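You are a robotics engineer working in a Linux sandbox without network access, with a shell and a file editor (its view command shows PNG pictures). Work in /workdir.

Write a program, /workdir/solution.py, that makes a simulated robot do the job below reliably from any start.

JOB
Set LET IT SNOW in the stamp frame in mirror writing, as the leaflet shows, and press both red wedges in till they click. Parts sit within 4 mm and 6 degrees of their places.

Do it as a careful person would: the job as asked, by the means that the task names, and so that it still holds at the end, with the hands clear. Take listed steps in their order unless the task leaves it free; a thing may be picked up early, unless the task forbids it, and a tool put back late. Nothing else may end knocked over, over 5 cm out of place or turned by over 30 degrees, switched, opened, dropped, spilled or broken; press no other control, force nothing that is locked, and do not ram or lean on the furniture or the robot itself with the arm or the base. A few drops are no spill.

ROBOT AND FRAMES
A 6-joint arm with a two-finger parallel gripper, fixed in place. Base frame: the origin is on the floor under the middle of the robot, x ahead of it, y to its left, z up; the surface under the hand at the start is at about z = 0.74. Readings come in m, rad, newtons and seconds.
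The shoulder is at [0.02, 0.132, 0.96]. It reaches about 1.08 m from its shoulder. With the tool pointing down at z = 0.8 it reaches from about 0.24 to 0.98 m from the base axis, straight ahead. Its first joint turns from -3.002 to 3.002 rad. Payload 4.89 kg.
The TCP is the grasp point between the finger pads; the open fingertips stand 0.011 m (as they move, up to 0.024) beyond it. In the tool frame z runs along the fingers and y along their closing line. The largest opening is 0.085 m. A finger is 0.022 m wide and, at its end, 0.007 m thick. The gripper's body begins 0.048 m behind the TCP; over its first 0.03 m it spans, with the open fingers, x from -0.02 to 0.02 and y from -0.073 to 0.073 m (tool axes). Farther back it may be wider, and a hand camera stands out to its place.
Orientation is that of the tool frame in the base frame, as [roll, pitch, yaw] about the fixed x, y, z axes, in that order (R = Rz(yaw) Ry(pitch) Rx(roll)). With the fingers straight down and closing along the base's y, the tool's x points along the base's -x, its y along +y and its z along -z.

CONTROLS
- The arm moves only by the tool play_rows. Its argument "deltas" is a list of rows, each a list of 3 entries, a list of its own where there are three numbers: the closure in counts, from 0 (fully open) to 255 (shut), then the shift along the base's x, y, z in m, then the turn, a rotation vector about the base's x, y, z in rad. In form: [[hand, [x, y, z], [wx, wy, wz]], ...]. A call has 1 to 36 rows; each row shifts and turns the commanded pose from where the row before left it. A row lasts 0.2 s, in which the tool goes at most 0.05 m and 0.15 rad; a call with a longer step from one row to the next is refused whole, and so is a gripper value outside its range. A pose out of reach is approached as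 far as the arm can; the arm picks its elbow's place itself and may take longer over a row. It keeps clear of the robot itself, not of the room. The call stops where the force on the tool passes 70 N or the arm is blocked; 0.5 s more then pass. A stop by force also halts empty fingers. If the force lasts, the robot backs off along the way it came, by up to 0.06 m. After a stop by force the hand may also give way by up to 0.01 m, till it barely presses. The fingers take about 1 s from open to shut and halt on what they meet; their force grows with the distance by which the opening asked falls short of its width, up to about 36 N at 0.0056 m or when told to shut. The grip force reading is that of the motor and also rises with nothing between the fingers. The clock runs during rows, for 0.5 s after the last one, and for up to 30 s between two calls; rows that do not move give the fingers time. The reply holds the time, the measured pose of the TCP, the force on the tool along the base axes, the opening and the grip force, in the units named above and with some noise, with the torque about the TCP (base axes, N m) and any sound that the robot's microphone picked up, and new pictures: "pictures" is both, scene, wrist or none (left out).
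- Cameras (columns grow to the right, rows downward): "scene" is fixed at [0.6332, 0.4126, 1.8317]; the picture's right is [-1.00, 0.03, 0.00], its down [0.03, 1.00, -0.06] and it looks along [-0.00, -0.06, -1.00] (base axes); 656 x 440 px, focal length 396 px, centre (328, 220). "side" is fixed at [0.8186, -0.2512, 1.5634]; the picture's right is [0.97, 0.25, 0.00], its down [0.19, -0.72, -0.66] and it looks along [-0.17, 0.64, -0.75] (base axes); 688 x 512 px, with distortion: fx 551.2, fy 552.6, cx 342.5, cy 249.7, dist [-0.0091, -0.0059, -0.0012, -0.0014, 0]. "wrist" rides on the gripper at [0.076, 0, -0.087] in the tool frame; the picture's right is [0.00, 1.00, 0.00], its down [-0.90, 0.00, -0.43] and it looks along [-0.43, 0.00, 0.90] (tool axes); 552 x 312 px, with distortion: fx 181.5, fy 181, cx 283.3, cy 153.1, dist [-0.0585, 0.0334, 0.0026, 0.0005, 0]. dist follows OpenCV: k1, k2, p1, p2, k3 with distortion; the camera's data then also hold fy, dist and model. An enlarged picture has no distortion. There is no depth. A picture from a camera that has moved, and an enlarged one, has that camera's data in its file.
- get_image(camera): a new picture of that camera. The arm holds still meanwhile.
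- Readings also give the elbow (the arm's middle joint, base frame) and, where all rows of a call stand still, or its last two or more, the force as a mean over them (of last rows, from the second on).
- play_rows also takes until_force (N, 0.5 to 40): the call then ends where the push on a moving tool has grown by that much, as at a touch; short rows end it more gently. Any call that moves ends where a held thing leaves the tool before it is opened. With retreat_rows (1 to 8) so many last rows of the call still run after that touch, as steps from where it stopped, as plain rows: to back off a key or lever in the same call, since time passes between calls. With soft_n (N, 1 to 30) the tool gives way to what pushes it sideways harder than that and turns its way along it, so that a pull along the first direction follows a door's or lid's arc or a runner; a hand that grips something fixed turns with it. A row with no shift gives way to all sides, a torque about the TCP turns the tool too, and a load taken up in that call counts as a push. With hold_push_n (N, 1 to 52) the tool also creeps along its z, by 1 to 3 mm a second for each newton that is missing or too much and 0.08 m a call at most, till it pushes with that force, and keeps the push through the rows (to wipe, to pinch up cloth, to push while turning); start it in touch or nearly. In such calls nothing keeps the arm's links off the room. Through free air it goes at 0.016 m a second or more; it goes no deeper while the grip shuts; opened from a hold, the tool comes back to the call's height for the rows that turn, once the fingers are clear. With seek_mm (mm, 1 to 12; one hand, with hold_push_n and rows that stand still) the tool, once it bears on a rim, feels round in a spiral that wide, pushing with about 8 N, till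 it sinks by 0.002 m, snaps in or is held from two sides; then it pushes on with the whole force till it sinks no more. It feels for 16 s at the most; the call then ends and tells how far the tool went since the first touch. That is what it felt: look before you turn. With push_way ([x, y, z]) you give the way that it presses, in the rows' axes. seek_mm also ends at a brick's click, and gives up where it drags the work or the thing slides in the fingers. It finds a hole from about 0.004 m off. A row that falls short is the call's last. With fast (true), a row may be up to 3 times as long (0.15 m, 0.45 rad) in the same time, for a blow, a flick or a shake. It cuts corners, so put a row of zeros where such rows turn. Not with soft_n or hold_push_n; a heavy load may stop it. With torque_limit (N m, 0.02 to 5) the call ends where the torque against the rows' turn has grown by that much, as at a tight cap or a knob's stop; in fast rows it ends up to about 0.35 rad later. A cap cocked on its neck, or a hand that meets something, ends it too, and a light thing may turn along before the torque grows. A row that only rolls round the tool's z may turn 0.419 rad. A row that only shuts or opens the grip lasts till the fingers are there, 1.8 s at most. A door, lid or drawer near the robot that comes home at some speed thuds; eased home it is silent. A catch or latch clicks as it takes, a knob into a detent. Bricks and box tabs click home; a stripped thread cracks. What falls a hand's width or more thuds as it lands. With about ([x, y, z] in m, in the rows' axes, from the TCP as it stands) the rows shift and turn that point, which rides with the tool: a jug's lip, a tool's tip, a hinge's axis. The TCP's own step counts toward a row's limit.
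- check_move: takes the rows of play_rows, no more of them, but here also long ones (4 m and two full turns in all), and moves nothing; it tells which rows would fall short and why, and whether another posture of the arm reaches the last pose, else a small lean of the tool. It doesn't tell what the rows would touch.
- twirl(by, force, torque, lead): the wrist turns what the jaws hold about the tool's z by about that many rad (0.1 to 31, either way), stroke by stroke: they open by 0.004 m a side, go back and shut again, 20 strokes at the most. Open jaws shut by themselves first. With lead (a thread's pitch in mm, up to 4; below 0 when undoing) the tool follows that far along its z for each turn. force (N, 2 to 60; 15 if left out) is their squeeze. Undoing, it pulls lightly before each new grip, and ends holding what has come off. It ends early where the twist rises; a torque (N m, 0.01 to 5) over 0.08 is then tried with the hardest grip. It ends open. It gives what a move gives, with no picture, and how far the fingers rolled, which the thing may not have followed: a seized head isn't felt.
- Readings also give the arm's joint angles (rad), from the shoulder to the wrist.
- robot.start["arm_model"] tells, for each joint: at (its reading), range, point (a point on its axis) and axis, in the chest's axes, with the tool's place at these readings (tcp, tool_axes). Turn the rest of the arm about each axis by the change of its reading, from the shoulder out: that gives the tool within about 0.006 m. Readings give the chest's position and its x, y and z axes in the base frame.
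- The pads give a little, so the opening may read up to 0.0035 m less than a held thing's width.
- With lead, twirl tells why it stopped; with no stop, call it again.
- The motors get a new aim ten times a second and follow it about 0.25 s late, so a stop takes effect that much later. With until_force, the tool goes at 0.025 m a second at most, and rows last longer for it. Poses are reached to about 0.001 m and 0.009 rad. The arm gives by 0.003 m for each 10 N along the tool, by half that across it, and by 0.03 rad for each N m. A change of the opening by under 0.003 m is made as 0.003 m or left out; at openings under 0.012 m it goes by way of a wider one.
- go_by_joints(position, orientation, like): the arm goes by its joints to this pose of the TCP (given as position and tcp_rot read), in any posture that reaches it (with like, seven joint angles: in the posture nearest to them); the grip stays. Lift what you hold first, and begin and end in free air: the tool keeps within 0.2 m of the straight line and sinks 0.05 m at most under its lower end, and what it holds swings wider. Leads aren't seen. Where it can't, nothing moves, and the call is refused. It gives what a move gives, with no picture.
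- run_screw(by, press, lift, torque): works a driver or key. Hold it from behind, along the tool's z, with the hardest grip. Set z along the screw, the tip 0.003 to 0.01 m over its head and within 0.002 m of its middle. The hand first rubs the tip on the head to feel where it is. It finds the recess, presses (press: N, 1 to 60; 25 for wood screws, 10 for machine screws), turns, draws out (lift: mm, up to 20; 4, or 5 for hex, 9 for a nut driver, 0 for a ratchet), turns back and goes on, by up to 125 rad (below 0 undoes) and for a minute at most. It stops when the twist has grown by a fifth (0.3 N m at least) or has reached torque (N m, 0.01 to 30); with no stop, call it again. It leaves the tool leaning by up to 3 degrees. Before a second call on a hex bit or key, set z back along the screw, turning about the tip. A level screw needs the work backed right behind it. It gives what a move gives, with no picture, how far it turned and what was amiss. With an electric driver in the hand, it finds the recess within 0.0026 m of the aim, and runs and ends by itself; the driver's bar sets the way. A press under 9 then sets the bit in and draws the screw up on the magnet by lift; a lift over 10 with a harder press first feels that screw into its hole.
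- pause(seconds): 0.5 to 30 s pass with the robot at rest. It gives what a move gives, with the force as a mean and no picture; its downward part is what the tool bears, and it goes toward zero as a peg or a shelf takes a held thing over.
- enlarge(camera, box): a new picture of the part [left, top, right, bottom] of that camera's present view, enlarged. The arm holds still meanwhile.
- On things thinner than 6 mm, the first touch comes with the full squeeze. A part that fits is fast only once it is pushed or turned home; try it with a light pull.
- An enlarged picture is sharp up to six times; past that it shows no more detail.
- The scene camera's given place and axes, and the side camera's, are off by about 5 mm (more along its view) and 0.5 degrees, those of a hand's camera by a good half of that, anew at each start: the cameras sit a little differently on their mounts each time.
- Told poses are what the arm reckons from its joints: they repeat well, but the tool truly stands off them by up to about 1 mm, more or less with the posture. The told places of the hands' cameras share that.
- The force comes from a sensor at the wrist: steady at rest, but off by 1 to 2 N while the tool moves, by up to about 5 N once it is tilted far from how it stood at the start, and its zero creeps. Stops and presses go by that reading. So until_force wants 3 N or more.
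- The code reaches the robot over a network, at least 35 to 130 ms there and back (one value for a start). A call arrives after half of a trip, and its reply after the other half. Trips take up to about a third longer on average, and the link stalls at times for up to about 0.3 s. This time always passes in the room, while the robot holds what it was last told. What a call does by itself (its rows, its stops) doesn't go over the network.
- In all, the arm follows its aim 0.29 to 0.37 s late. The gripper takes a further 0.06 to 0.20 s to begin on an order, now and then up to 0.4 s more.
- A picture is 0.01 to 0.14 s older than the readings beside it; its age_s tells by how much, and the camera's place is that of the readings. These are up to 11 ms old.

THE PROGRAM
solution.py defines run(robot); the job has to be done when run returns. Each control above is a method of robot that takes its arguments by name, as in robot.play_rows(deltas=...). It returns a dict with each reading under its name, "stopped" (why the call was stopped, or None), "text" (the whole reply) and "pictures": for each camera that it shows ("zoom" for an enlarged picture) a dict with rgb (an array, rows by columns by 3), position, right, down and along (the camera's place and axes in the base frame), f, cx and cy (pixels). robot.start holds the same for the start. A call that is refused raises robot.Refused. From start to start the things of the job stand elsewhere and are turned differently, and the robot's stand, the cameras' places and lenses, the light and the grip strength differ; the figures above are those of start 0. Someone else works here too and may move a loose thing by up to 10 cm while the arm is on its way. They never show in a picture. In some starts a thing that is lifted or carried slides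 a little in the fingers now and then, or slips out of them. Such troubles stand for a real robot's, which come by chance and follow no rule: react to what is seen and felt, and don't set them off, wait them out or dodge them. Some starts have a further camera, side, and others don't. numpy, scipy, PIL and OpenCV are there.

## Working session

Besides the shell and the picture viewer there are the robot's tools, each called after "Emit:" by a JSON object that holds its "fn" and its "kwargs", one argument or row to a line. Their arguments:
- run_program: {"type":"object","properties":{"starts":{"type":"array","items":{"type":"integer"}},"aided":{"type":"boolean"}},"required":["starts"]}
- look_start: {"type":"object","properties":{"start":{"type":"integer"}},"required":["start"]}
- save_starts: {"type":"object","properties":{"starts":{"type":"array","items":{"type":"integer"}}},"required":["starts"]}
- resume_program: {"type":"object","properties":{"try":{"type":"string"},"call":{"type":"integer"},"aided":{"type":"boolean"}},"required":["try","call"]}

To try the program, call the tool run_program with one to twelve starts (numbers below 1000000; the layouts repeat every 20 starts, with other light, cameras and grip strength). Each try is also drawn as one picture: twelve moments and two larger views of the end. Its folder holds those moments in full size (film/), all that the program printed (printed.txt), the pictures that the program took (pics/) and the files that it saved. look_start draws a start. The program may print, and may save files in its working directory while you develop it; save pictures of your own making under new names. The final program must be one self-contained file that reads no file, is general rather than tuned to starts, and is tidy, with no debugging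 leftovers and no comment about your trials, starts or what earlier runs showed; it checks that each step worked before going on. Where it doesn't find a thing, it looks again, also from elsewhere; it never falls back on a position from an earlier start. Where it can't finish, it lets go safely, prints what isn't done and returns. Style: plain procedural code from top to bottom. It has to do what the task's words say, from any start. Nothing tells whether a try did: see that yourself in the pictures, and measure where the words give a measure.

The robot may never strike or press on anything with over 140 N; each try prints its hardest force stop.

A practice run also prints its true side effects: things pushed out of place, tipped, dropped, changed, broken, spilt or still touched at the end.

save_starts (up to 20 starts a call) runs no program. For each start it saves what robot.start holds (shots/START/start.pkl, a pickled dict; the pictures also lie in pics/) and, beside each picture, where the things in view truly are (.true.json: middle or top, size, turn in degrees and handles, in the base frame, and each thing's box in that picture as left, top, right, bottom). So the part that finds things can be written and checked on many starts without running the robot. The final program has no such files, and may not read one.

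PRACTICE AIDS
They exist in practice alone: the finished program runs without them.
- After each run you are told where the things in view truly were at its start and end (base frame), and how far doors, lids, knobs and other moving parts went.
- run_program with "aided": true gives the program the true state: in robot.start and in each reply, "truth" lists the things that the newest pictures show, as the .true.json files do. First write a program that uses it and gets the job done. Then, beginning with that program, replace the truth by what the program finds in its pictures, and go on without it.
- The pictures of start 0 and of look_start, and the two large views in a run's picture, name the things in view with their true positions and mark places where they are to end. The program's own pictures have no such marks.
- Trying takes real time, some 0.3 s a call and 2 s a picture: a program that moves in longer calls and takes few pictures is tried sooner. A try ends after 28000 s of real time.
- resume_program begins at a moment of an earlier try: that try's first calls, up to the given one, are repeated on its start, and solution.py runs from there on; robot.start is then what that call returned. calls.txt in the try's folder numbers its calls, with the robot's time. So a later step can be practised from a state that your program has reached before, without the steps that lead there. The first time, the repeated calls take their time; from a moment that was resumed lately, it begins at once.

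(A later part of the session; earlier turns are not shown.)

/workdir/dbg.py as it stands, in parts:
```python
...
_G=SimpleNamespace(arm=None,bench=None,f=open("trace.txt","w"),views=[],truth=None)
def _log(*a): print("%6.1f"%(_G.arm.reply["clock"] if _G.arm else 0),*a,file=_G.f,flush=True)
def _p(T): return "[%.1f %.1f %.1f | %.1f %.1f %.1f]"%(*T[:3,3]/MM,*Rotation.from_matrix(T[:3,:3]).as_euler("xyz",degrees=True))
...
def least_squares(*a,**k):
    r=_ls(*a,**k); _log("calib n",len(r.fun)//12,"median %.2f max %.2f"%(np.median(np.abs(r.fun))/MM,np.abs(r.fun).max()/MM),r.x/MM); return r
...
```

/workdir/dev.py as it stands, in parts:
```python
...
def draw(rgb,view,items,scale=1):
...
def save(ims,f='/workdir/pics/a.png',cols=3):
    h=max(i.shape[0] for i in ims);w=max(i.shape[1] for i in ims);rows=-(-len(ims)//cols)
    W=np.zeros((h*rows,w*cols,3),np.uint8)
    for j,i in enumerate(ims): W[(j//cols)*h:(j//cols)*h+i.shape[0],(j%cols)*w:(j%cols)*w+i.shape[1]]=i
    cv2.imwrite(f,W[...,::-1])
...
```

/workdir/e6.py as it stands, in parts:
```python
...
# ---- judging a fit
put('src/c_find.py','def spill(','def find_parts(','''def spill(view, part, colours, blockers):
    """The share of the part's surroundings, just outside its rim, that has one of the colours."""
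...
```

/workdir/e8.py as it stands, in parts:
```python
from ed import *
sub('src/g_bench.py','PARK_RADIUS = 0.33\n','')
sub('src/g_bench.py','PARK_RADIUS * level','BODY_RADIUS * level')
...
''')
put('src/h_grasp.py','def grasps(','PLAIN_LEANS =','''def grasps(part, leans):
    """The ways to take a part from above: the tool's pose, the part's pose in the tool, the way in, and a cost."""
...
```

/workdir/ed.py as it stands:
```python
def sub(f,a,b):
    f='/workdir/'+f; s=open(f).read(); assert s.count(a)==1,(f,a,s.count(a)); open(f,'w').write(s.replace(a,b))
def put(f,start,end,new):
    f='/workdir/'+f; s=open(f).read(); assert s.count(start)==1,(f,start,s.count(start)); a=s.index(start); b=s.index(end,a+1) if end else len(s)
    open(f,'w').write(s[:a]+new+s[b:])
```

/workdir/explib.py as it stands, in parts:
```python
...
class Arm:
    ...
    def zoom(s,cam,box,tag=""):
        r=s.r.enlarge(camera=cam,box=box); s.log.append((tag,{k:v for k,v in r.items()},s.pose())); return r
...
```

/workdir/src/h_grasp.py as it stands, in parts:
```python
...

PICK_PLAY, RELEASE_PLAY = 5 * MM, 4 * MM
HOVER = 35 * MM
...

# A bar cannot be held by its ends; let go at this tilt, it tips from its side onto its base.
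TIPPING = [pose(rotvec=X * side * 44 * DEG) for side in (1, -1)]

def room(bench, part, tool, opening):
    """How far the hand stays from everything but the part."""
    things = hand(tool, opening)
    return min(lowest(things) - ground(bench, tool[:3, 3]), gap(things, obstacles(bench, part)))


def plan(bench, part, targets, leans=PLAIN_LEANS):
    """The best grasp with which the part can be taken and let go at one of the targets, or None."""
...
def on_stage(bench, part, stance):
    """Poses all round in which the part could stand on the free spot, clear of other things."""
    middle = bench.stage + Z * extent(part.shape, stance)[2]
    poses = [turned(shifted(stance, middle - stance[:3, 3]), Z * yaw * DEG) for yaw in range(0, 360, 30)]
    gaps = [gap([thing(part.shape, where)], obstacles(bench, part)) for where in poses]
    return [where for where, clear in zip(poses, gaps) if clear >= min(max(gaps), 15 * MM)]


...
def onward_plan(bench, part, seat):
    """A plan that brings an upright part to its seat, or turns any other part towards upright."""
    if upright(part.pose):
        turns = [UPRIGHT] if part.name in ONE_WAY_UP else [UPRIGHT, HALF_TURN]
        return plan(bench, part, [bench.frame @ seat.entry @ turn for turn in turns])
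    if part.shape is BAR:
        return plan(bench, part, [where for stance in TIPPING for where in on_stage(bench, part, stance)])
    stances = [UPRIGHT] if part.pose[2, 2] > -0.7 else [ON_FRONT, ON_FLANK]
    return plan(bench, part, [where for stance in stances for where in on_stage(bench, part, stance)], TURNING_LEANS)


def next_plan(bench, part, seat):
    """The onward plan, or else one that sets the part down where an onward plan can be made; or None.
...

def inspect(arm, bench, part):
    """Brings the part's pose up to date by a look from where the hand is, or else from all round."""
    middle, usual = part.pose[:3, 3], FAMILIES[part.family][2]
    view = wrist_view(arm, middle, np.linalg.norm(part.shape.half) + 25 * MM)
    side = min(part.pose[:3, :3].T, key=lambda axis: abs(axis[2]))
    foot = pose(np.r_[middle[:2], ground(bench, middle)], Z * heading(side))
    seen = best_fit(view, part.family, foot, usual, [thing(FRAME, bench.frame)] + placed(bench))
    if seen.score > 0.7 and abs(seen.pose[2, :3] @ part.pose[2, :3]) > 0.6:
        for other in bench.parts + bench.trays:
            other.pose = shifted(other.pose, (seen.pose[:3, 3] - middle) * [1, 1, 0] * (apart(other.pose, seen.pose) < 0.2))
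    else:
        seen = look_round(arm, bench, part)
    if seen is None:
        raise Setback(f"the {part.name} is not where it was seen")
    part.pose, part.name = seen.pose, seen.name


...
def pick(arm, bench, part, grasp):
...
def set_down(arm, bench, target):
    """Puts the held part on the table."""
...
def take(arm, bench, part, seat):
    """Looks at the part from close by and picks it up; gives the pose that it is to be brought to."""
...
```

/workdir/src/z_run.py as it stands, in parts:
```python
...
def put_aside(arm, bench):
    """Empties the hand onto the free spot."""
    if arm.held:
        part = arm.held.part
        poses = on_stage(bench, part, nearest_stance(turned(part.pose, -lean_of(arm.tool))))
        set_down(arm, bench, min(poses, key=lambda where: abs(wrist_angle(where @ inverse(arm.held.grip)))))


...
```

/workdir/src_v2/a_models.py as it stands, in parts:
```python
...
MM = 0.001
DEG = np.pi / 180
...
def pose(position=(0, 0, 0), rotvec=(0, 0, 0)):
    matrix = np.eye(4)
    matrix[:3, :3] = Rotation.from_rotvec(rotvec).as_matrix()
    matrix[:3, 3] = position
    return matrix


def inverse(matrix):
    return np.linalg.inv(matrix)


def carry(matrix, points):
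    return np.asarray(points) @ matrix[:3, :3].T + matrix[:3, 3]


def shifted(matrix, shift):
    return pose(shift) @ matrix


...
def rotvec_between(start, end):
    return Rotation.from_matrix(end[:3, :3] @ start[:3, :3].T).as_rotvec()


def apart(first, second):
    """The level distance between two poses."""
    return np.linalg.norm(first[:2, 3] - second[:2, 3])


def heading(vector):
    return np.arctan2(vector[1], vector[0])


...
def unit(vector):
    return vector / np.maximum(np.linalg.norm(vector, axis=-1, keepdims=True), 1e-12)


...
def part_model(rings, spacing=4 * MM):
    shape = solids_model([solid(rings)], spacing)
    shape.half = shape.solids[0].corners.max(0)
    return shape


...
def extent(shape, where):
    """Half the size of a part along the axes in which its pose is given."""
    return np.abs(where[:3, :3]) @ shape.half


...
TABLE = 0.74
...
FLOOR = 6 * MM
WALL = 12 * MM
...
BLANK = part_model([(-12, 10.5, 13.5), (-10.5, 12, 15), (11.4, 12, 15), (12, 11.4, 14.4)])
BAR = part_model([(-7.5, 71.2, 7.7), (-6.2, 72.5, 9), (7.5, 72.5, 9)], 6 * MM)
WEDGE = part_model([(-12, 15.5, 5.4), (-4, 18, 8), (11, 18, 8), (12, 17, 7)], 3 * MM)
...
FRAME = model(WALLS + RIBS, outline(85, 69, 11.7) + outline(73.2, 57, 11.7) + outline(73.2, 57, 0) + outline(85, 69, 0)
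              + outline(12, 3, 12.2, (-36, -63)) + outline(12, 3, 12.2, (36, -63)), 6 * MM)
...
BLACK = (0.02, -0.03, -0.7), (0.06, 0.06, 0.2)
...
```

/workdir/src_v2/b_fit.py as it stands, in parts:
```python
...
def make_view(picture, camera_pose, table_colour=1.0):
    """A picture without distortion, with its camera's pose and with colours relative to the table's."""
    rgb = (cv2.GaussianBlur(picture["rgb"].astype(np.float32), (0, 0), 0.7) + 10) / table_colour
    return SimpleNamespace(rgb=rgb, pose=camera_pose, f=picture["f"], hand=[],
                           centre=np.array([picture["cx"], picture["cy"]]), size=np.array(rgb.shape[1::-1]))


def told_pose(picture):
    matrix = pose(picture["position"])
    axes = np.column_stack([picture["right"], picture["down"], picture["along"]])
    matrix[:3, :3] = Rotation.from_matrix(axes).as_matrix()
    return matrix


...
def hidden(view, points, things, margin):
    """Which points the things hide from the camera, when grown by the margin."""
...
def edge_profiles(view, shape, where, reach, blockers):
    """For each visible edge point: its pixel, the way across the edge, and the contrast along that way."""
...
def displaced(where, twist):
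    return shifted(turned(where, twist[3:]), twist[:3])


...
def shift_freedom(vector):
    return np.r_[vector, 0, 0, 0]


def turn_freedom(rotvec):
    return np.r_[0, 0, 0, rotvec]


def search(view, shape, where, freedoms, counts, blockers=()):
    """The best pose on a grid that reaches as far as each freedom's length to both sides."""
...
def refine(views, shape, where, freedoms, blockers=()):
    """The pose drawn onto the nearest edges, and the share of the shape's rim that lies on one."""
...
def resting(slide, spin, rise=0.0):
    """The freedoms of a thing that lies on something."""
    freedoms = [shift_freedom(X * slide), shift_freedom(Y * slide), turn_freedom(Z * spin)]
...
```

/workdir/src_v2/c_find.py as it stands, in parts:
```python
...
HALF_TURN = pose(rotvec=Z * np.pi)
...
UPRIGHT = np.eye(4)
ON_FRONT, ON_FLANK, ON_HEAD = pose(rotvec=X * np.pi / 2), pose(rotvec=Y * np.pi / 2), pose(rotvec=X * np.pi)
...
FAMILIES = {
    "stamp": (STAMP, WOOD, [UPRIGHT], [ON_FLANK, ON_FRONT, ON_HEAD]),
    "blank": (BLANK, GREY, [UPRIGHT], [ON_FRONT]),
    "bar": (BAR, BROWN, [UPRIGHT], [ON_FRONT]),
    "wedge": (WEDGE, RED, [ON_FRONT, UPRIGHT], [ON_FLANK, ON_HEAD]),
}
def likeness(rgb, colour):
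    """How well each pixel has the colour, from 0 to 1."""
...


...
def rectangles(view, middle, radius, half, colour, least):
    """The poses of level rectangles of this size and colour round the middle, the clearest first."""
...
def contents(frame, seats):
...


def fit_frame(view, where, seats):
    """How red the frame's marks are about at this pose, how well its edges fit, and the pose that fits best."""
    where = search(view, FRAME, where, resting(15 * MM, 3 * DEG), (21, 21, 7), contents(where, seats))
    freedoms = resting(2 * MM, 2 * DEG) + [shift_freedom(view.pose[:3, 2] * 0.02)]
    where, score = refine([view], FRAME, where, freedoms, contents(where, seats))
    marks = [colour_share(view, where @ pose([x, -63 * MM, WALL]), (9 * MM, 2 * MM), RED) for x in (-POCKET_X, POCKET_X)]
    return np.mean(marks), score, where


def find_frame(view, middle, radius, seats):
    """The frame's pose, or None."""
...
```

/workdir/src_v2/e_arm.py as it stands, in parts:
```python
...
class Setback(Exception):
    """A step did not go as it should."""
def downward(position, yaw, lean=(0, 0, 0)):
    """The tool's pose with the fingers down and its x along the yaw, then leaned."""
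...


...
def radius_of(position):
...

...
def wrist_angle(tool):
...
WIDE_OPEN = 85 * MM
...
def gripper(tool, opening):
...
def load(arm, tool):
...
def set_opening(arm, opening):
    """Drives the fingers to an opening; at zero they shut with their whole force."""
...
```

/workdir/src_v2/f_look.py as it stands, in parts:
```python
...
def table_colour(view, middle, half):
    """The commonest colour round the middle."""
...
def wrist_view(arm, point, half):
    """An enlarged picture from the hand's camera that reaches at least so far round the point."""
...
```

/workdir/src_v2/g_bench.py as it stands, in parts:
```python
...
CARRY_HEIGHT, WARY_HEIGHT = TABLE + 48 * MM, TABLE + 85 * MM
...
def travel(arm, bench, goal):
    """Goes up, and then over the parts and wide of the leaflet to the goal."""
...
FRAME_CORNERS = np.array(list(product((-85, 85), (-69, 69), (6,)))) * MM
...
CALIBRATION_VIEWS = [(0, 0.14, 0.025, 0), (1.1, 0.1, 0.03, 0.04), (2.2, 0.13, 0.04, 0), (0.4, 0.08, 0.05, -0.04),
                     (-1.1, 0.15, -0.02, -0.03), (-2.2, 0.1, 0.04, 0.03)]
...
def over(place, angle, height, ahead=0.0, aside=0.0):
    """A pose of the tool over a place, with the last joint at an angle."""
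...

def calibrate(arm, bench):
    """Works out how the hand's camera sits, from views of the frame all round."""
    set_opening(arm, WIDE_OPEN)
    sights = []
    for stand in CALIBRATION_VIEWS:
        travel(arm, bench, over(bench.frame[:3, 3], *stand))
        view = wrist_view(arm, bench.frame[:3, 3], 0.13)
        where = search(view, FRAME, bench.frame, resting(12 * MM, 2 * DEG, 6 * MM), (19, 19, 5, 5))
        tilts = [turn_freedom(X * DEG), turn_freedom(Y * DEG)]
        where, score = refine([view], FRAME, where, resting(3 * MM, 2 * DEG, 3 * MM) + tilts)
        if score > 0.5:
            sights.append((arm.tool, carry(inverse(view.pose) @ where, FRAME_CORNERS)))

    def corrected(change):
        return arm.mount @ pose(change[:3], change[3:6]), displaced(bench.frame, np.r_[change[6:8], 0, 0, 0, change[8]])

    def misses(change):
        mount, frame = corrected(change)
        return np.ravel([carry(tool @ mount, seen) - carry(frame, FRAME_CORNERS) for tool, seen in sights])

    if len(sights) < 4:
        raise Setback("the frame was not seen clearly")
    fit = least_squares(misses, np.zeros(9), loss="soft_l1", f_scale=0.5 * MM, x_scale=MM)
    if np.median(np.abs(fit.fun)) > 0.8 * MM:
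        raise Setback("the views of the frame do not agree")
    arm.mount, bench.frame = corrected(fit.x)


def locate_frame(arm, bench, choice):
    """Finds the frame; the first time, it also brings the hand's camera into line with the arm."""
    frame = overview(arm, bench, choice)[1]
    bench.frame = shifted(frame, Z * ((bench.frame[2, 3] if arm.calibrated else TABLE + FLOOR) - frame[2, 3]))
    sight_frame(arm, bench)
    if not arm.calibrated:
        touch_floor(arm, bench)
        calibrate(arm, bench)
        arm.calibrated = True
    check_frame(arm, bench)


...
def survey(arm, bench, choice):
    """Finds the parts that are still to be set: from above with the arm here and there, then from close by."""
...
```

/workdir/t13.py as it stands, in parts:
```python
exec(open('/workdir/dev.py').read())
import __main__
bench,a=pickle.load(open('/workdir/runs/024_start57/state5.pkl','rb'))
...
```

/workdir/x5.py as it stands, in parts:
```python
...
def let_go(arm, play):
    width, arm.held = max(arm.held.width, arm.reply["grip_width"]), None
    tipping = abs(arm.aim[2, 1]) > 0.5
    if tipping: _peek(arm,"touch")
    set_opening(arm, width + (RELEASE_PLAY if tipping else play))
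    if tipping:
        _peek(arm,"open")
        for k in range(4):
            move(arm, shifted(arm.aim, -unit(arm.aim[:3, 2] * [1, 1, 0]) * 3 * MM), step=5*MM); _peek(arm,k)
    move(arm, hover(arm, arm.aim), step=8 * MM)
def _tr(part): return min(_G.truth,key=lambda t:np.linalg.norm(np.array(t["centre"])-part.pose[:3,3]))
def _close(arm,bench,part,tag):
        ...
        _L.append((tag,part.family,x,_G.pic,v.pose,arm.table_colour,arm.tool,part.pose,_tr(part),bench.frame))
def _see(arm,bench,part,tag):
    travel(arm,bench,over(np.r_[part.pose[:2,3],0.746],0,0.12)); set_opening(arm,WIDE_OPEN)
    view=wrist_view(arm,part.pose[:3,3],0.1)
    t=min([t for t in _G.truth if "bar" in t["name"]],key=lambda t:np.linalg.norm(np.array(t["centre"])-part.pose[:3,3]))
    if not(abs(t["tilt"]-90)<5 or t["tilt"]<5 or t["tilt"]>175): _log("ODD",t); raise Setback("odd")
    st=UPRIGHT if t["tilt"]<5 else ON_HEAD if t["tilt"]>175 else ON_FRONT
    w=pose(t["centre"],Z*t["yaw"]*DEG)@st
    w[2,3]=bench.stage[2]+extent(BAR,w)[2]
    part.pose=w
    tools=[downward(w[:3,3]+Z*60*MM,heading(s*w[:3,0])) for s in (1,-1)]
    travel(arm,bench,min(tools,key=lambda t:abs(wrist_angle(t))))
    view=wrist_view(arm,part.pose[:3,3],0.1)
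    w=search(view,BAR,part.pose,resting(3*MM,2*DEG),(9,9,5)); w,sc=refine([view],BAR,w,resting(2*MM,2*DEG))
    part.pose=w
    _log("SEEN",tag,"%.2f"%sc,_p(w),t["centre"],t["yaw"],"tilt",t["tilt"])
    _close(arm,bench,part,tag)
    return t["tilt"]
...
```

View /workdir/pics/a.png

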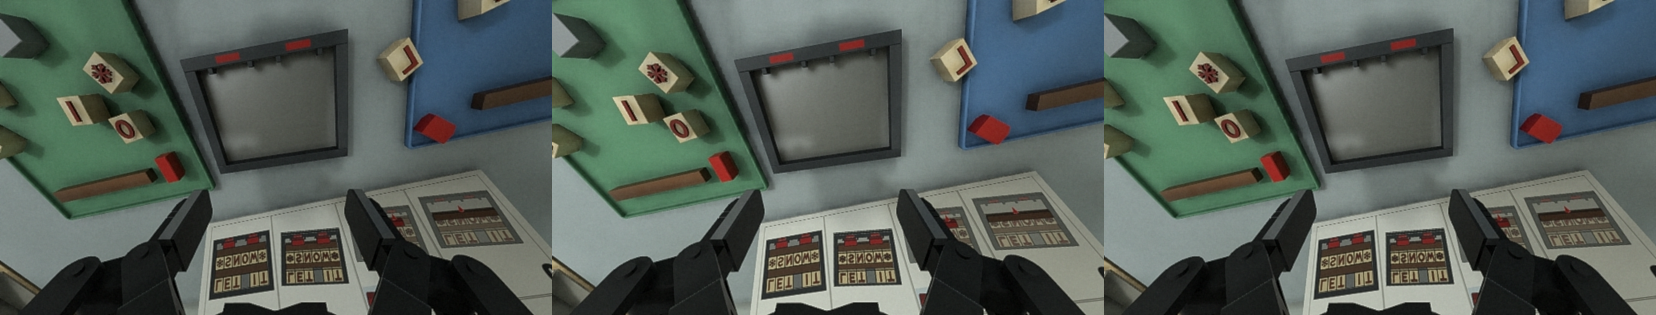

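```bash
cd /workdir && cat > t14.py <<'E'
exec(open('/workdir/dev.py').read())
def pic(f):
    j=json.load(open(f[:-3]+'json')); j=j.get('camera',j); j['rgb']=np.ascontiguousarray(cv2.imread(f)[...,::-1]); return j
if __name__=="__main__":
    ims=[]
    for n,f in ((1,'022'),(2,'044')):
        bench,a=pickle.load(open(f'/workdir/runs/036_start6/state{n}.pkl','rb'))
        p=pic(f'/workdir/runs/036_start6/pics/{f}_zoom.png'); print(p.keys())
        view=make_view(p,a['tool']@a['mount']); view.hand=[gripper(a['tool'],0.085)]
        col=table_colour(view,bench.frame[:3,3],0.14); view.rgb/=col; print(col)
        items=[]
        for top in rectangles(view, np.r_[bench.frame[:2,3], TABLE + FLOOR + WALL], 0.12, (85 * MM, 69 * MM), BLACK, 0.15)[:5]:
            for turn in (UPRIGHT,HALF_TURN):
                m,s,w=fit_frame(view, top @ pose(-Z * WALL) @ turn, []); print(top[:3,3],heading(top[:3,0])/DEG,'->',round(m,2),round(s,2),w[:3,3],heading(w[:3,0])/DEG); items.append((FRAME,w,''))
        ims.append(draw(p['rgb'],view,items[:1],1.5)); ims.append(np.uint8(255*cv2.resize(likeness(view.rgb,BLACK),None,fx=1.5,fy=1.5))[...,None].repeat(3,2))
    save(ims,cols=2)
E
python3 t14.py
```

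```text
dict_keys(['position', 'right', 'down', 'along', 'f', 'cx', 'cy', 'age_s', 'rgb'])
[116.355 126.184 123.155]
[0.638 0.506 0.758] 132.0 -> 0.24 0.69 [0.639 0.503 0.747] 130.8564858913205
[0.638 0.506 0.758] 132.0 -> 0.37 0.7 [0.639 0.504 0.746] -49.23674393127093
[0.652 0.464 0.758] 42.0 -> 0.26 0.53 [0.642 0.476 0.746] 40.683162013411426
[0.652 0.464 0.758] 42.0 -> 0.31 0.54 [0.641 0.476 0.746] -139.32218712291825
[0.67  0.48  0.758] 42.0 -> 0.25 0.5 [0.662 0.494 0.746] 40.691972533776365
[0.67  0.48  0.758] 42.0 -> 0.3 0.51 [0.662 0.494 0.746] -139.28673424724576
[0.64  0.452 0.758] 45.00000000000001 -> 0.25 0.42 [0.653 0.463 0.747] 40.94605531436471
[0.64  0.452 0.758] 45.00000000000001 -> 0.3 0.42 [0.653 0.463 0.746] -138.9697263232382
[0.592 0.552 0.758] 135.0 -> 0.28 0.3 [0.581 0.543 0.747] 131.66390232098416
[0.592 0.552 0.758] 135.0 -> 0.29 0.41 [0.593 0.558 0.744] -48.32313376160853
dict_keys(['position', 'right', 'down', 'along', 'f', 'cx', 'cy', 'age_s', 'rgb'])
[135.147 146.674 143.135]
[0.638 0.506 0.758] 132.0 -> 0.24 0.67 [0.64  0.504 0.746] 130.7044898674513
[0.638 0.506 0.758] 132.0 -> 0.35 0.69 [0.64  0.504 0.746] -49.315076979951115
[0.652 0.464 0.758] 42.0 -> 0.26 0.51 [0.642 0.476 0.746] 40.732367563626816
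[0.652 0.464 0.758] 42.0 -> 0.3 0.53 [0.642 0.476 0.746] -139.30729680369157
[0.67  0.48  0.758] 42.0 -> 0.26 0.49 [0.662 0.494 0.746] 40.68215665155371
[0.67  0.48  0.758] 42.0 -> 0.3 0.5 [0.662 0.494 0.746] -139.28863343751559
[0.64  0.452 0.758] 45.00000000000001 -> 0.26 0.41 [0.654 0.463 0.745] 40.85137435347257
[0.64  0.452 0.758] 45.00000000000001 -> 0.3 0.42 [0.65  0.467 0.746] -139.07922610211935
[0.596 0.556 0.758] 132.0 -> 0.24 0.38 [0.595 0.557 0.744] 130.80047636109555
[0.596 0.556 0.758] 132.0 -> 0.28 0.39 [0.595 0.557 0.744] -49.16907383192501
```

View /workdir/pics/a.png

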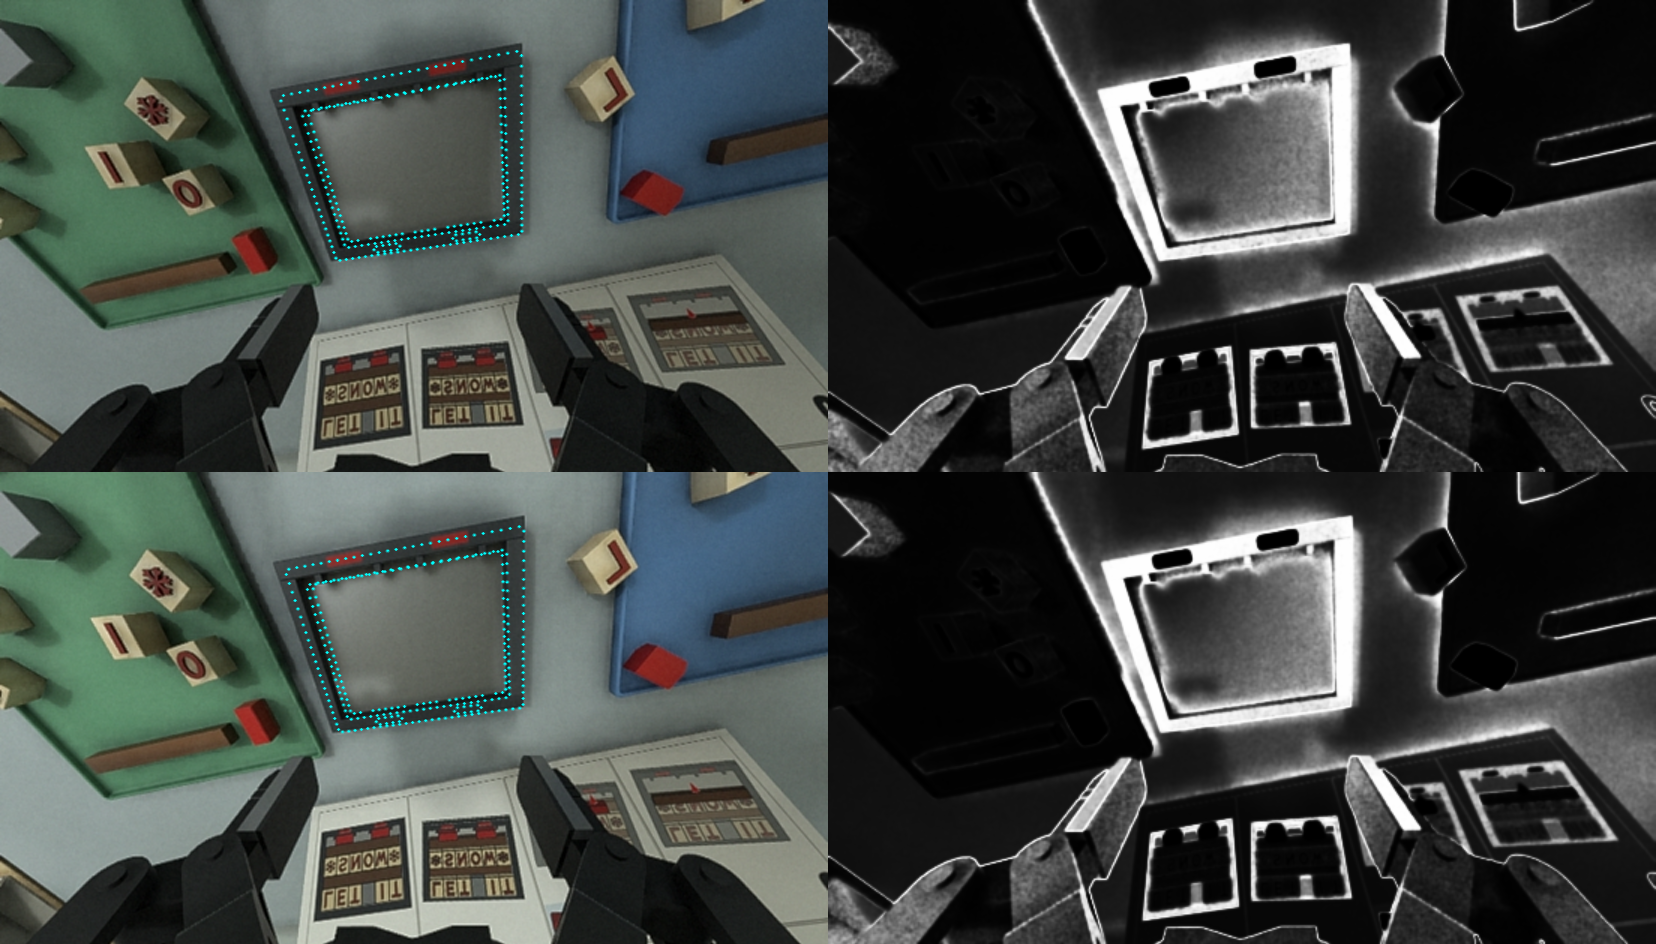

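```bash
cd /workdir && python3 - <<'E'
from ed import *
sub('src/c_find.py','''    where = search(view, FRAME, where, resting(15 * MM, 3 * DEG), (21, 21, 7), contents(where, seats))
    freedoms = resting(2 * MM, 2 * DEG) + [shift_freedom(view.pose[:3, 2] * 0.02)]
    where, score = refine([view], FRAME, where, freedoms, contents(where, seats))
''','''    depth = [shift_freedom(unit(where[:3, 3] - view.pose[:3, 3]) * 15 * MM)]
    where = search(view, FRAME, where, resting(15 * MM, 3 * DEG) + depth, (21, 21, 7, 7), contents(where, seats))
    where, score = refine([view], FRAME, where, resting(2 * MM, 2 * DEG) + depth, contents(where, seats))
''')
put('src/g_bench.py','def calibrate(','def locate_frame','''def adjust(shots, mount, frame):
    """The camera's mount and the frame's pose that suit the shots better, and how far the shots then disagree."""
    sights = []
    for tool, view in shots:
        view.pose = tool @ mount
        where = search(view, FRAME, frame, resting(15 * MM, 2 * DEG, 12 * MM), (21, 21, 5, 9))
        tilts = [turn_freedom(X * DEG), turn_freedom(Y * DEG)]
        where, score = refine([view], FRAME, where, resting(3 * MM, 2 * DEG, 3 * MM) + tilts)
        if score > 0.5:
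            sights.append((tool, carry(inverse(view.pose) @ where, FRAME_CORNERS)))
    if len(sights) < 4:
        raise Setback("the frame was not seen clearly")

    def corrected(change):
        return mount @ pose(change[:3], change[3:6]), displaced(frame, np.r_[change[6:8], 0, 0, 0, change[8]])

    def misses(change):
        new_mount, new_frame = corrected(change)
        return np.ravel([carry(tool @ new_mount, seen) - carry(new_frame, FRAME_CORNERS) for tool, seen in sights])

    fit = least_squares(misses, np.zeros(9), loss="soft_l1", f_scale=0.5 * MM, x_scale=MM)
    return *corrected(fit.x), np.median(np.abs(fit.fun))


def calibrate(arm, bench):
    """Works out how the hand's camera sits, from views of the frame all round."""
    set_opening(arm, WIDE_OPEN)
    shots, mount, frame = [], arm.mount, bench.frame
    for stand in CALIBRATION_VIEWS:
        travel(arm, bench, over(frame[:3, 3], *stand))
        shots.append((arm.tool, wrist_view(arm, frame[:3, 3], 0.13)))
    for _ in range(3):
        mount, frame, disagreement = adjust(shots, mount, frame)
    if disagreement > 0.6 * MM:
        raise Setback("the views of the frame do not agree")
    arm.mount, bench.frame = mount, frame


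''')
E
cat > t15.py <<'E'
# stress test of sight + calibration with extra mount errors
exec(open('/workdir/t14.py').read().split('if __name__')[0])
import re,sys,os
from multiprocessing import Pool
def one(d):
    tr=open(d+'/trace.txt').read()
    m=re.search(r'calibrated \[(\S+) (\S+) (\S+) \| \S+ \S+ (\S+)\].*\n.*frame #(\d+)',tr)
    if not m: return d+' none'
    n=int(m[5]); F=pose(np.array(m.groups()[:3],float)*MM,Z*float(m[4])*DEG)
    fs=sorted(glob.glob(d+'/pics/*zoom.png'))
    if len(fs)<n: return d+' few'
    P=[pic(f) for f in fs[n-8:n-1]]
    M0=told_pose(dict(position=[0.076,0,-0.087],right=[0,1,0],down=[-.9023,0,-.4311],along=[-.4311,0,.9023]))
    tools=[told_pose(p)@inverse(M0) for p in P]
    rng=np.random.default_rng(1); out=[]; ref=None
    for k in range(4):
        M=M0@pose(rng.normal(size=3)*[2.5,2.5,4]*MM*(k>0),rng.normal(size=3)*.3*DEG*(k>0))
        v=make_view(P[0],tools[0]@M); col=table_colour(v,F[:3,3],.14); v.rgb/=col; v.hand=[gripper(tools[0],.085)]
        f=find_frame(v,F[:3,3]+[.005,.004,0],.12,[])
        if f is None or abs(rotvec_between(f,F)[2])>.1: out.append('NOFRAME'); continue
        f[2,3]=F[2,3]
        shots=[]
        for p,t in zip(P[1:],tools[1:]):
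            v=make_view(p,t@M,col); v.hand=[gripper(t,.085)]; shots.append((t,v))
        try:
            ds=[]
            for _ in range(3): M,f,dis=adjust(shots,M,f); ds.append(dis/MM)
        except Setback: out.append('UNCLEAR'); continue
        if ref is None: ref=M
        out.append('%.2f>%.2f e%.1f/%.1f'%(ds[0],ds[-1],np.linalg.norm((M-ref)[:3,3])/MM,apart(f,F)/MM))
    return d[14:]+' '+' | '.join(out)
ds=sorted(d for r in sys.argv[1:] for d in glob.glob(f'/workdir/runs/{r}*'))
with Pool(os.cpu_count()) as p:
    for r in p.map(one,ds): print(r)
E
nproc; time OMP_NUM_THREADS=1 python3 t15.py 036 030 029
```

```text
2
029_start50 0.21>0.20 e0.0/1.7 | 0.21>0.19 e0.0/1.7 | 0.20>0.19 e0.0/1.7 | 0.21>0.20 e0.0/1.7
029_start51 0.13>0.13 e0.0/1.4 | 0.12>0.13 e0.0/1.4 | 0.11>0.12 e0.0/1.4 | 0.12>0.13 e0.0/1.4
029_start52 0.13>0.12 e0.0/1.4 | 0.12>0.13 e0.0/1.4 | 0.12>0.13 e0.0/1.4 | 0.13>0.13 e0.0/1.4
029_start53 0.16>0.17 e0.0/1.5 | 0.16>0.17 e0.0/1.5 | 0.19>0.18 e0.0/1.5 | 0.16>0.18 e0.0/1.5
029_start54 0.14>0.15 e0.0/1.2 | 0.15>0.16 e0.0/1.2 | 0.18>0.15 e0.0/1.2 | 0.14>0.16 e0.0/1.2
029_start55 0.14>0.14 e0.0/1.2 | 0.13>0.14 e0.0/1.2 | 0.14>0.14 e0.0/1.2 | 0.14>0.14 e0.0/1.2
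029_start56 0.14>0.12 e0.0/0.9 | 0.13>0.12 e0.0/0.9 | 0.25>0.12 e0.0/0.9 | 0.15>0.12 e0.0/0.9
029_start60 0.12>0.13 e0.0/1.0 | 0.14>0.13 e0.0/1.0 | 0.13>0.14 e0.0/1.0 | 0.12>0.13 e0.0/1.0
030_start61 0.13>0.12 e0.0/1.4 | 0.12>0.12 e0.0/1.4 | 0.14>0.12 e0.0/1.4 | 0.12>0.12 e0.0/1.4
030_start62 0.15>0.15 e0.0/0.9 | 0.15>0.15 e0.0/0.9 | 0.17>0.15 e0.0/0.9 | 0.15>0.14 e0.0/0.9
030_start63 0.11>0.12 e0.0/1.3 | 0.10>0.12 e0.0/1.3 | 0.11>0.12 e0.0/1.3 | 0.12>0.11 e0.0/1.3
030_start64 0.17>0.16 e0.0/0.9 | 0.17>0.16 e0.0/0.9 | 0.16>0.16 e0.0/0.9 | 0.17>0.16 e0.0/0.9
030_start65 0.17>0.17 e0.0/1.0 | 0.15>0.17 e0.0/1.0 | 0.18>0.16 e0.0/1.0 | 0.18>0.17 e0.0/1.0
030_start66 0.14>0.10 e0.0/1.5 | 0.13>0.10 e0.0/1.5 | 0.13>0.10 e0.0/1.4 | 0.13>0.10 e0.0/1.4
030_start67 0.14>0.13 e0.0/0.9 | 0.14>0.13 e0.0/0.9 | 0.13>0.13 e0.0/0.9 | 0.13>0.13 e0.0/0.9
030_start68 0.20>0.19 e0.0/1.4 | 0.20>0.19 e0.0/1.4 | 0.18>0.19 e0.0/1.4 | 0.20>0.19 e0.0/1.4
030_start69 0.18>0.18 e0.0/1.4 | 0.15>0.18 e0.0/1.4 | 0.17>0.18 e0.0/1.4 | 0.18>0.18 e0.0/1.4
030_start70 0.18>0.16 e0.0/1.1 | 0.16>0.16 e0.0/1.1 | 0.17>0.16 e0.0/1.1 | 0.13>0.17 e0.0/1.1
030_start71 0.19>0.08 e0.0/1.1 | 0.08>0.08 e0.0/1.1 | 0.09>0.08 e0.0/1.1 | 0.08>0.08 e0.0/1.1
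030_start72 0.12>0.13 e0.0/1.4 | 0.13>0.13 e0.0/1.4 | 0.08>0.13 e0.0/1.4 | 0.12>0.13 e0.0/1.4
036_start6 0.17>0.19 e0.0/0.6 | 0.18>0.19 e0.0/0.6 | 0.13>0.19 e0.0/0.6 | 0.16>0.19 e0.0/0.6
036_start7 0.15>0.14 e0.0/1.7 | 0.13>0.13 e0.0/1.7 | 0.13>0.14 e0.0/1.7 | 0.14>0.14 e0.0/1.7
real	1m22.562s
user	2m13.539s
sys	0m15.652s
```

```bash
cd /workdir && python3 - <<'E'
exec(open('/workdir/dev.py').read())
ims=[]
for f in sorted(glob.glob('/workdir/runs/03[456]_*/close.pkl')):
    L=pickle.load(open(f,'rb')); seen=0
    for l in L:
        if l[2]==0: trip=[]
        trip.append(l)
        if len(trip)==3 and l[8]['tilt']>5 and seen<3:
            seen+=1
            l=min(trip[1:],key=lambda l:np.linalg.norm(carry(l[7],X*l[2]*MM)-l[4][:3,3]))
            im=np.uint8(255*(l[3]['rgb']/255.)**0.6)[:,110:440].copy(); cv2.putText(im,'%s k%d tilt %d'%(f[14:25],l[0],l[8]['tilt']),(5,15),0,.5,(255,255,0)); ims.append(im)
save(ims,cols=5)
E
```

```text
(no output)
```

View /workdir/pics/a.png

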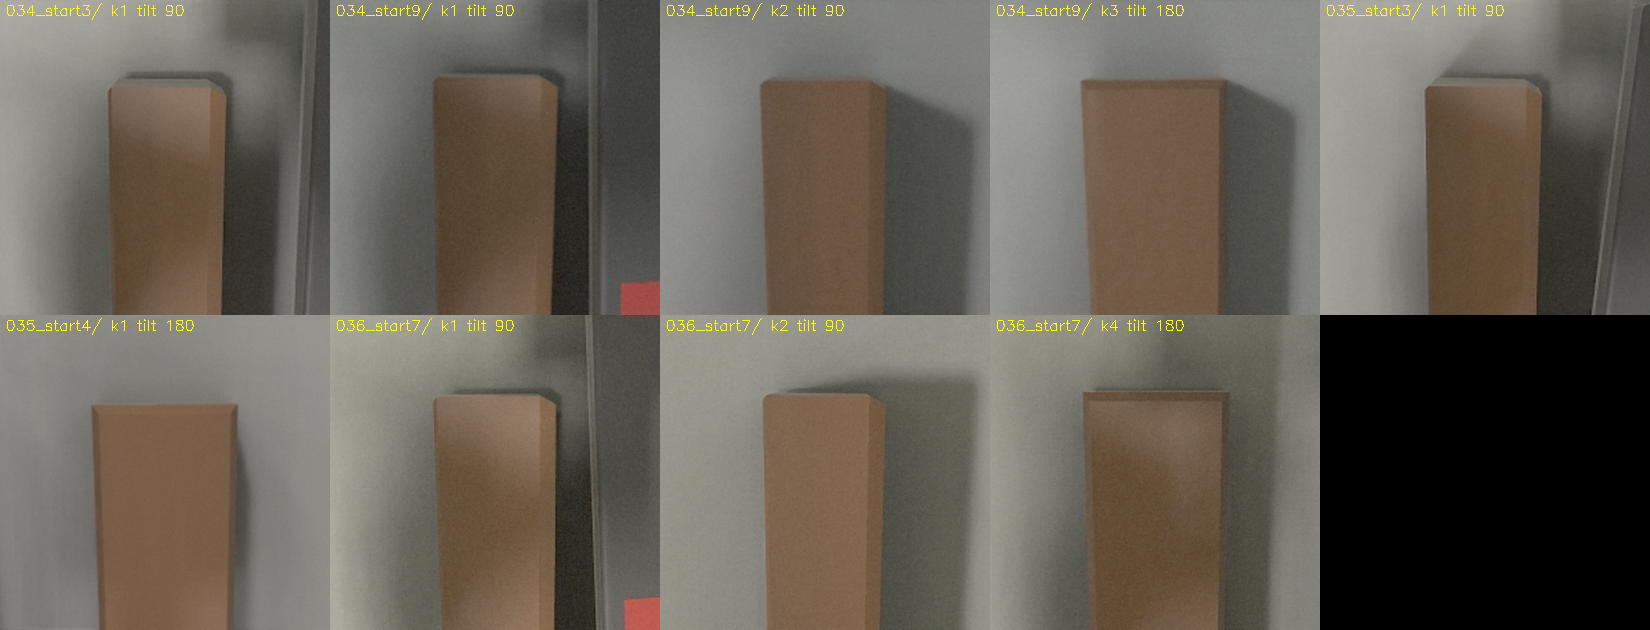

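```bash
cd /workdir && python3 - <<'E'
from ed import *
sub('src/a_models.py','BAR = part_model([(-7.5, 71.2, 7.7), (-6.2, 72.5, 9), (7.5, 72.5, 9)], 6 * MM)','BAR = part_model([(-7.5, 71.3, 7.8), (-5.5, 72.5, 9), (7, 72.5, 9), (7.5, 72, 8.5)], 6 * MM)')
E
cat > t16.py <<'E'
exec(open('/workdir/dev.py').read())
def evidence(view,shape,where,knee):
    where,sc=refine([view],shape,where,resting(1*MM,1*DEG,1*MM))
    e=edge_profiles(view,shape,where,0*MM,())
    if e is None: return 0,where
    s=e.slope[:,e.half-3:e.half+4].max(1)
    return (s/(s+knee)).mean(),where
ims=[]
for f in sorted(glob.glob('/workdir/runs/03[3456]_*/close.pkl')):
    L=pickle.load(open(f,'rb'))
    for i in range(0,len(L),3):
        if '033' in f and i>6: break
        out=[]
        for l in L[i:i+3]:
            v=make_view(l[3],l[4],l[5]); v.hand=[gripper(l[6],.085)]
            a,wa=evidence(v,BAR,l[7],.004); b,wb=evidence(v,BAR,l[7]@ON_HEAD,.004)
            out.append('%+.3f (%.2f)'%(a-b,a))
            if l[8]['tilt']>5 and l[2]==0 and len(ims)<6: ims+=[draw(np.uint8(255*(l[3]['rgb']/255.)**0.6),v,[(BAR,w,'')]) for w in (wa,wb)]
        print(f[14:25],l[0],l[8]['tilt'],*out)
save(ims,cols=3)
E
python3 t16.py
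```

```text
033_start14 0 0 +0.164 (0.98) +0.165 (0.97) +0.126 (0.98)
033_start14 1 0 +0.162 (0.98) +0.158 (0.97) +0.111 (0.98)
033_start14 2 0 +0.093 (0.97) +0.066 (0.98) +0.127 (0.97)
033_start3/ 0 0 +0.093 (0.98) +0.103 (0.97) +0.088 (0.98)
033_start3/ 1 0 +0.090 (0.98) +0.136 (0.98) +0.090 (0.98)
033_start3/ 2 0 +0.091 (0.98) +0.106 (0.97) +0.095 (0.98)
033_start9/ 0 0 +0.073 (0.97) +0.078 (0.97) +0.090 (0.98)
033_start9/ 1 0 +0.082 (0.97) +0.107 (0.97) +0.075 (0.98)
033_start9/ 2 0 +0.074 (0.97) +0.063 (0.98) +0.113 (0.97)
034_start3/ 0 0 +0.077 (0.98) +0.085 (0.97) +0.088 (0.98)
034_start3/ 1 90 -0.063 (0.92) -0.038 (0.92) -0.078 (0.90)
034_start9/ 0 0 +0.082 (0.97) +0.079 (0.97) +0.072 (0.98)
034_start9/ 1 90 -0.045 (0.93) -0.012 (0.95) -0.058 (0.92)
034_start9/ 2 90 -0.022 (0.94) -0.038 (0.93) -0.026 (0.93)
034_start9/ 3 180 -0.006 (0.96) -0.036 (0.93) -0.002 (0.97)
035_start3/ 0 0 +0.081 (0.98) +0.106 (0.97) +0.096 (0.98)
035_start3/ 1 90 -0.060 (0.92) -0.022 (0.93) -0.087 (0.89)
035_start4/ 0 0 +0.098 (0.98) +0.136 (0.97) +0.089 (0.98)
035_start4/ 1 180 -0.012 (0.96) -0.042 (0.93) -0.013 (0.96)
036_start7/ 0 0 +0.061 (0.97) +0.070 (0.98) +0.082 (0.98)
036_start7/ 1 90 +0.065 (0.98) +0.058 (0.98) +0.028 (0.97)
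036_start7/ 2 90 +0.031 (0.97) +0.037 (0.97) +0.049 (0.97)
036_start7/ 3 0 +0.077 (0.98) +0.069 (0.98) +0.100 (0.98)
036_start7/ 4 180 -0.012 (0.96) -0.016 (0.96) -0.004 (0.96)
036_start7/ 5 180 -0.009 (0.96) -0.009 (0.97) -0.032 (0.94)
036_start7/ 6 180 -0.005 (0.96) -0.006 (0.97) -0.055 (0.91)
036_start7/ 7 180 -0.004 (0.97) -0.005 (0.97) -0.040 (0.93)
036_start7/ 8 180 -0.008 (0.96) -0.005 (0.97) -0.022 (0.95)
036_start7/ 9 180 -0.006 (0.96) -0.005 (0.97) -0.047 (0.92)
```

```bash
cd /workdir && cat > t16.py <<'E'
exec(open('/workdir/dev.py').read())
def evidence(view,shape,where):
    where,sc=refine([view],shape,where,resting(1*MM,1*DEG,1*MM))
    e=edge_profiles(view,shape,where,0*MM,())
    if e is None: return 0,0,where
    k=~e.rim&(e.points[:,2]<0)
    if not k.any(): return 0,0,where
    s=e.slope[k][:,e.half-3:e.half+4].max(1)
    return np.median(s)*1000,k.sum(),where
for f in sorted(glob.glob('/workdir/runs/03[3456]_*/close.pkl')):
    L=pickle.load(open(f,'rb'))
    for i in range(0,len(L),3):
        if '033' in f and i>3: break
        out=[]
        for l in L[i:i+3]:
            v=make_view(l[3],l[4],l[5]); v.hand=[gripper(l[6],.085)]
            a,na,wa=evidence(v,BAR,l[7]); b,nb,wb=evidence(v,BAR,l[7]@ON_HEAD)
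            out.append('%4.1f/%4.1f (%d %d)'%(a,b,na,nb))
        print(f[14:25],l[0],'%3d'%l[8]['tilt'],*out,sep='  ')
E
python3 t16.py
```

```text
033_start14  0    0   0.0/ 8.0 (0 18)   0.0/ 5.6 (0 11)   0.0/ 9.6 (0 16)
033_start14  1    0   0.0/ 8.0 (0 18)   0.0/ 6.3 (0 11)   0.0/11.8 (0 16)
033_start3/  0    0   0.0/16.6 (0 18)   0.0/10.4 (0 16)   0.0/14.5 (0 16)
033_start3/  1    0   0.0/18.1 (0 17)   0.0/ 9.4 (0 13)   0.0/14.9 (0 16)
033_start9/  0    0   0.0/20.3 (0 18)   0.0/17.9 (0 13)   0.0/14.5 (0 16)
033_start9/  1    0   0.0/17.4 (0 18)   0.0/11.5 (0 13)   0.0/17.4 (0 16)
034_start3/  0    0   0.0/18.7 (0 18)   0.0/12.2 (0 16)   0.0/16.5 (0 16)
034_start3/  1   90   9.9/111.9 (9 9)  17.3/78.6 (6 9)   6.5/119.3 (8 8)
034_start9/  0    0   0.0/18.4 (0 18)   0.0/18.8 (0 13)   0.0/20.1 (0 16)
034_start9/  1   90  14.2/90.4 (8 8)  18.9/36.3 (5 5)  10.0/89.6 (8 8)
034_start9/  2   90  19.4/36.5 (8 9)  13.8/56.9 (4 4)  15.5/36.9 (8 8)
034_start9/  3  180  90.1/ 0.0 (18 0)  47.8/ 0.0 (12 0)  106.7/ 0.0 (16 0)
035_start3/  0    0   0.0/19.0 (0 18)   0.0/ 9.3 (0 16)   0.0/14.8 (0 16)
035_start3/  1   90  10.0/107.3 (9 9)  20.4/40.0 (6 9)   6.0/103.7 (8 8)
035_start4/  0    0   0.0/16.5 (0 18)   0.0/ 9.2 (0 12)   0.0/14.7 (0 16)
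035_start4/  1  180  75.9/ 0.0 (17 0)  89.8/ 0.0 (11 0)  67.8/ 0.0 (16 0)
036_start7/  0    0   0.0/24.9 (0 18)   0.0/19.7 (0 16)   0.0/16.4 (0 13)
036_start7/  1   90  166.3/ 9.0 (8 8)  119.3/11.4 (8 8)  68.1/20.8 (5 5)
036_start7/  2   90  52.9/17.5 (8 8)  62.2/15.0 (8 8)  96.8/11.6 (5 5)
036_start7/  3    0   0.0/22.1 (0 18)   0.0/22.4 (0 16)   0.0/12.5 (0 11)
036_start7/  4  180  138.6/ 0.0 (18 0)  106.9/ 0.0 (16 0)  107.4/ 0.0 (13 0)
036_start7/  5  180  107.8/ 0.0 (18 0)  97.4/ 0.0 (16 0)  135.9/ 0.0 (11 0)
036_start7/  6  180  112.3/ 0.0 (18 0)  109.1/ 0.0 (16 0)  147.6/ 0.0 (13 0)
036_start7/  7  180  113.2/ 0.0 (18 0)  112.6/ 0.0 (16 0)  142.7/ 0.0 (13 0)
036_start7/  8  180  118.1/ 0.0 (18 0)  113.1/ 0.0 (16 0)  63.4/ 0.0 (11 0)
036_start7/  9  180  115.0/ 0.0 (18 0)  109.2/ 0.0 (16 0)  137.6/ 0.0 (13 0)
```

```bash
cd /workdir && python3 - <<'E'
from ed import *
put('src/h_grasp.py','# A bar cannot be held','def room','''# A bar cannot be held by its ends, so it is tipped over: let go at these tilts, from its side and from its head.
SIDE_TIPS, HEAD_TIPS = ([pose(rotvec=X * side * tilt * DEG) for side in (1, -1)] for tilt in (44, 134))


''')
sub('src/h_grasp.py','''    if part.shape is BAR:
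        return plan(bench, part, [where for stance in TIPPING for where in on_stage(bench, part, stance)])
    stances = [UPRIGHT] if part.pose[2, 2] > -0.7 else [ON_FRONT, ON_FLANK]
''','''    on_head = part.pose[2, 2] < -0.7
    if part.shape is BAR:
        stances = HEAD_TIPS if on_head else SIDE_TIPS
        return plan(bench, part, [shifted(where, Z * 2 * MM) for stance in stances for where in on_stage(bench, part, stance)])
    stances = [ON_FRONT, ON_FLANK] if on_head else [UPRIGHT]
''')
sub('src/h_grasp.py','PICK_PLAY, RELEASE_PLAY = 5 * MM, 4 * MM','PICK_PLAY, RELEASE_PLAY, TIPPING_PLAY = 5 * MM, 4 * MM, 2 * MM')
sub('src/h_grasp.py','(RELEASE_PLAY if tipping else play)','(TIPPING_PLAY if tipping else play)')
sub('src/h_grasp.py','''    middle, usual = part.pose[:3, 3], FAMILIES[part.family][2]
''','''    middle, usual = part.pose[:3, 3], FAMILIES[part.family][2]
''')
sub('src/h_grasp.py','def inspect(','''def chamfer_contrast(view, shape, where):
    """How clearly the chamfer round a part's base shows at this pose; a middling value where it would be hidden."""
    where = refine([view], shape, where, resting(1 * MM, 1 * DEG, 1 * MM))[0]
    edges = edge_profiles(view, shape, where, 0, ())
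    slopes = edges.slope[~edges.rim & (edges.points[:, 2] < 0)].max(1) if edges else []
    return np.median(slopes) if len(slopes) else 0.05


def check_way_up(arm, part):
    """Tells a plain part's base from its top by a close look at the chamfer."""
    view = wrist_view(arm, part.pose[:3, 3], 22 * MM)
    part.pose = max([part.pose, part.pose @ ON_HEAD], key=lambda where: chamfer_contrast(view, part.shape, where))


def inspect(''')
put('x5.py','_P=[]','def _tr(part)','')
put('x5.py','def _see(',None,'''_cc=chamfer_contrast
def chamfer_contrast(*a):
    r=_cc(*a); _log("  chamfer %.3f"%r); return r
def _see(arm,bench,part,tag):
    travel(arm,bench,over(np.r_[part.pose[:2,3],0.746],0,0.12)); set_opening(arm,WIDE_OPEN)
    view=wrist_view(arm,part.pose[:3,3],0.1)
    t=min([t for t in _G.truth if "bar" in t["name"]],key=lambda t:np.linalg.norm(np.array(t["centre"])-part.pose[:3,3]))
    if not(abs(t["tilt"]-90)<5 or t["tilt"]<5 or t["tilt"]>175): _log("ODD",t); raise Setback("odd")
    st=UPRIGHT if t["tilt"]<5 else ON_HEAD if t["tilt"]>175 else ON_FRONT
    w=pose(t["centre"],Z*t["yaw"]*DEG)@st
    w[2,3]=bench.stage[2]+extent(BAR,w)[2]
    part.pose=w
    tools=[downward(w[:3,3]+Z*60*MM,heading(s*w[:3,0])) for s in (1,-1)]
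    travel(arm,bench,min(tools,key=lambda t:abs(wrist_angle(t))))
    view=wrist_view(arm,part.pose[:3,3],0.1)
    w=search(view,BAR,part.pose,resting(3*MM,2*DEG),(9,9,5)); w,sc=refine([view],BAR,w,resting(2*MM,2*DEG))
    part.pose=w
    check_way_up(arm,part)
    _log("SEEN",tag,"%.2f"%sc,"tilt",t["tilt"],"thinks %.0f"%(np.arccos(np.clip(part.pose[2,2],-1,1))/DEG))
    return t["tilt"]
def do_job(arm,bench,choice):
    put_aside(arm,bench); locate_frame(arm,bench,choice); survey(arm,bench,choice)
    arm.safe_height=CARRY_HEIGHT
    if choice>2: return []
    part=min([p for p in bench.parts if p.family=="bar"],key=lambda p:radius_of(p.pose[:3,3]))
    set_down(arm,bench,take(arm,bench,part,None))
    for k in range(12):
        tilt=_see(arm,bench,part,k); bench.tried=[]
        if tilt<5:
            walls=[bench.frame@pose([0,s*72*MM,19.5*MM]) for s in (1,-1)]
            w=min(walls,key=lambda w:radius_of(w[:3,3]))
            g=plan(bench,part,[w@pose(Z*6*MM),w@pose(Z*6*MM)@HALF_TURN])
            pick(arm,bench,part,g); set_down(arm,bench,shifted(g.target,-Z*6*MM))
        else:
            if tilt<175 and k%2: part.pose=part.pose@ON_HEAD; _log("  (on purpose towards the head)")
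            g=next_plan(bench,part,bench.seats[6])
            if g is None: return []
            _log("TIP from",tilt,(g.cost,_p(g.grip),_p(g.target)))
            pick(arm,bench,part,g); set_down(arm,bench,g.target)
    return []
''')
E
python3 build.py src/z_run.py dbg.py x5.py
```

```text
(no output)
```

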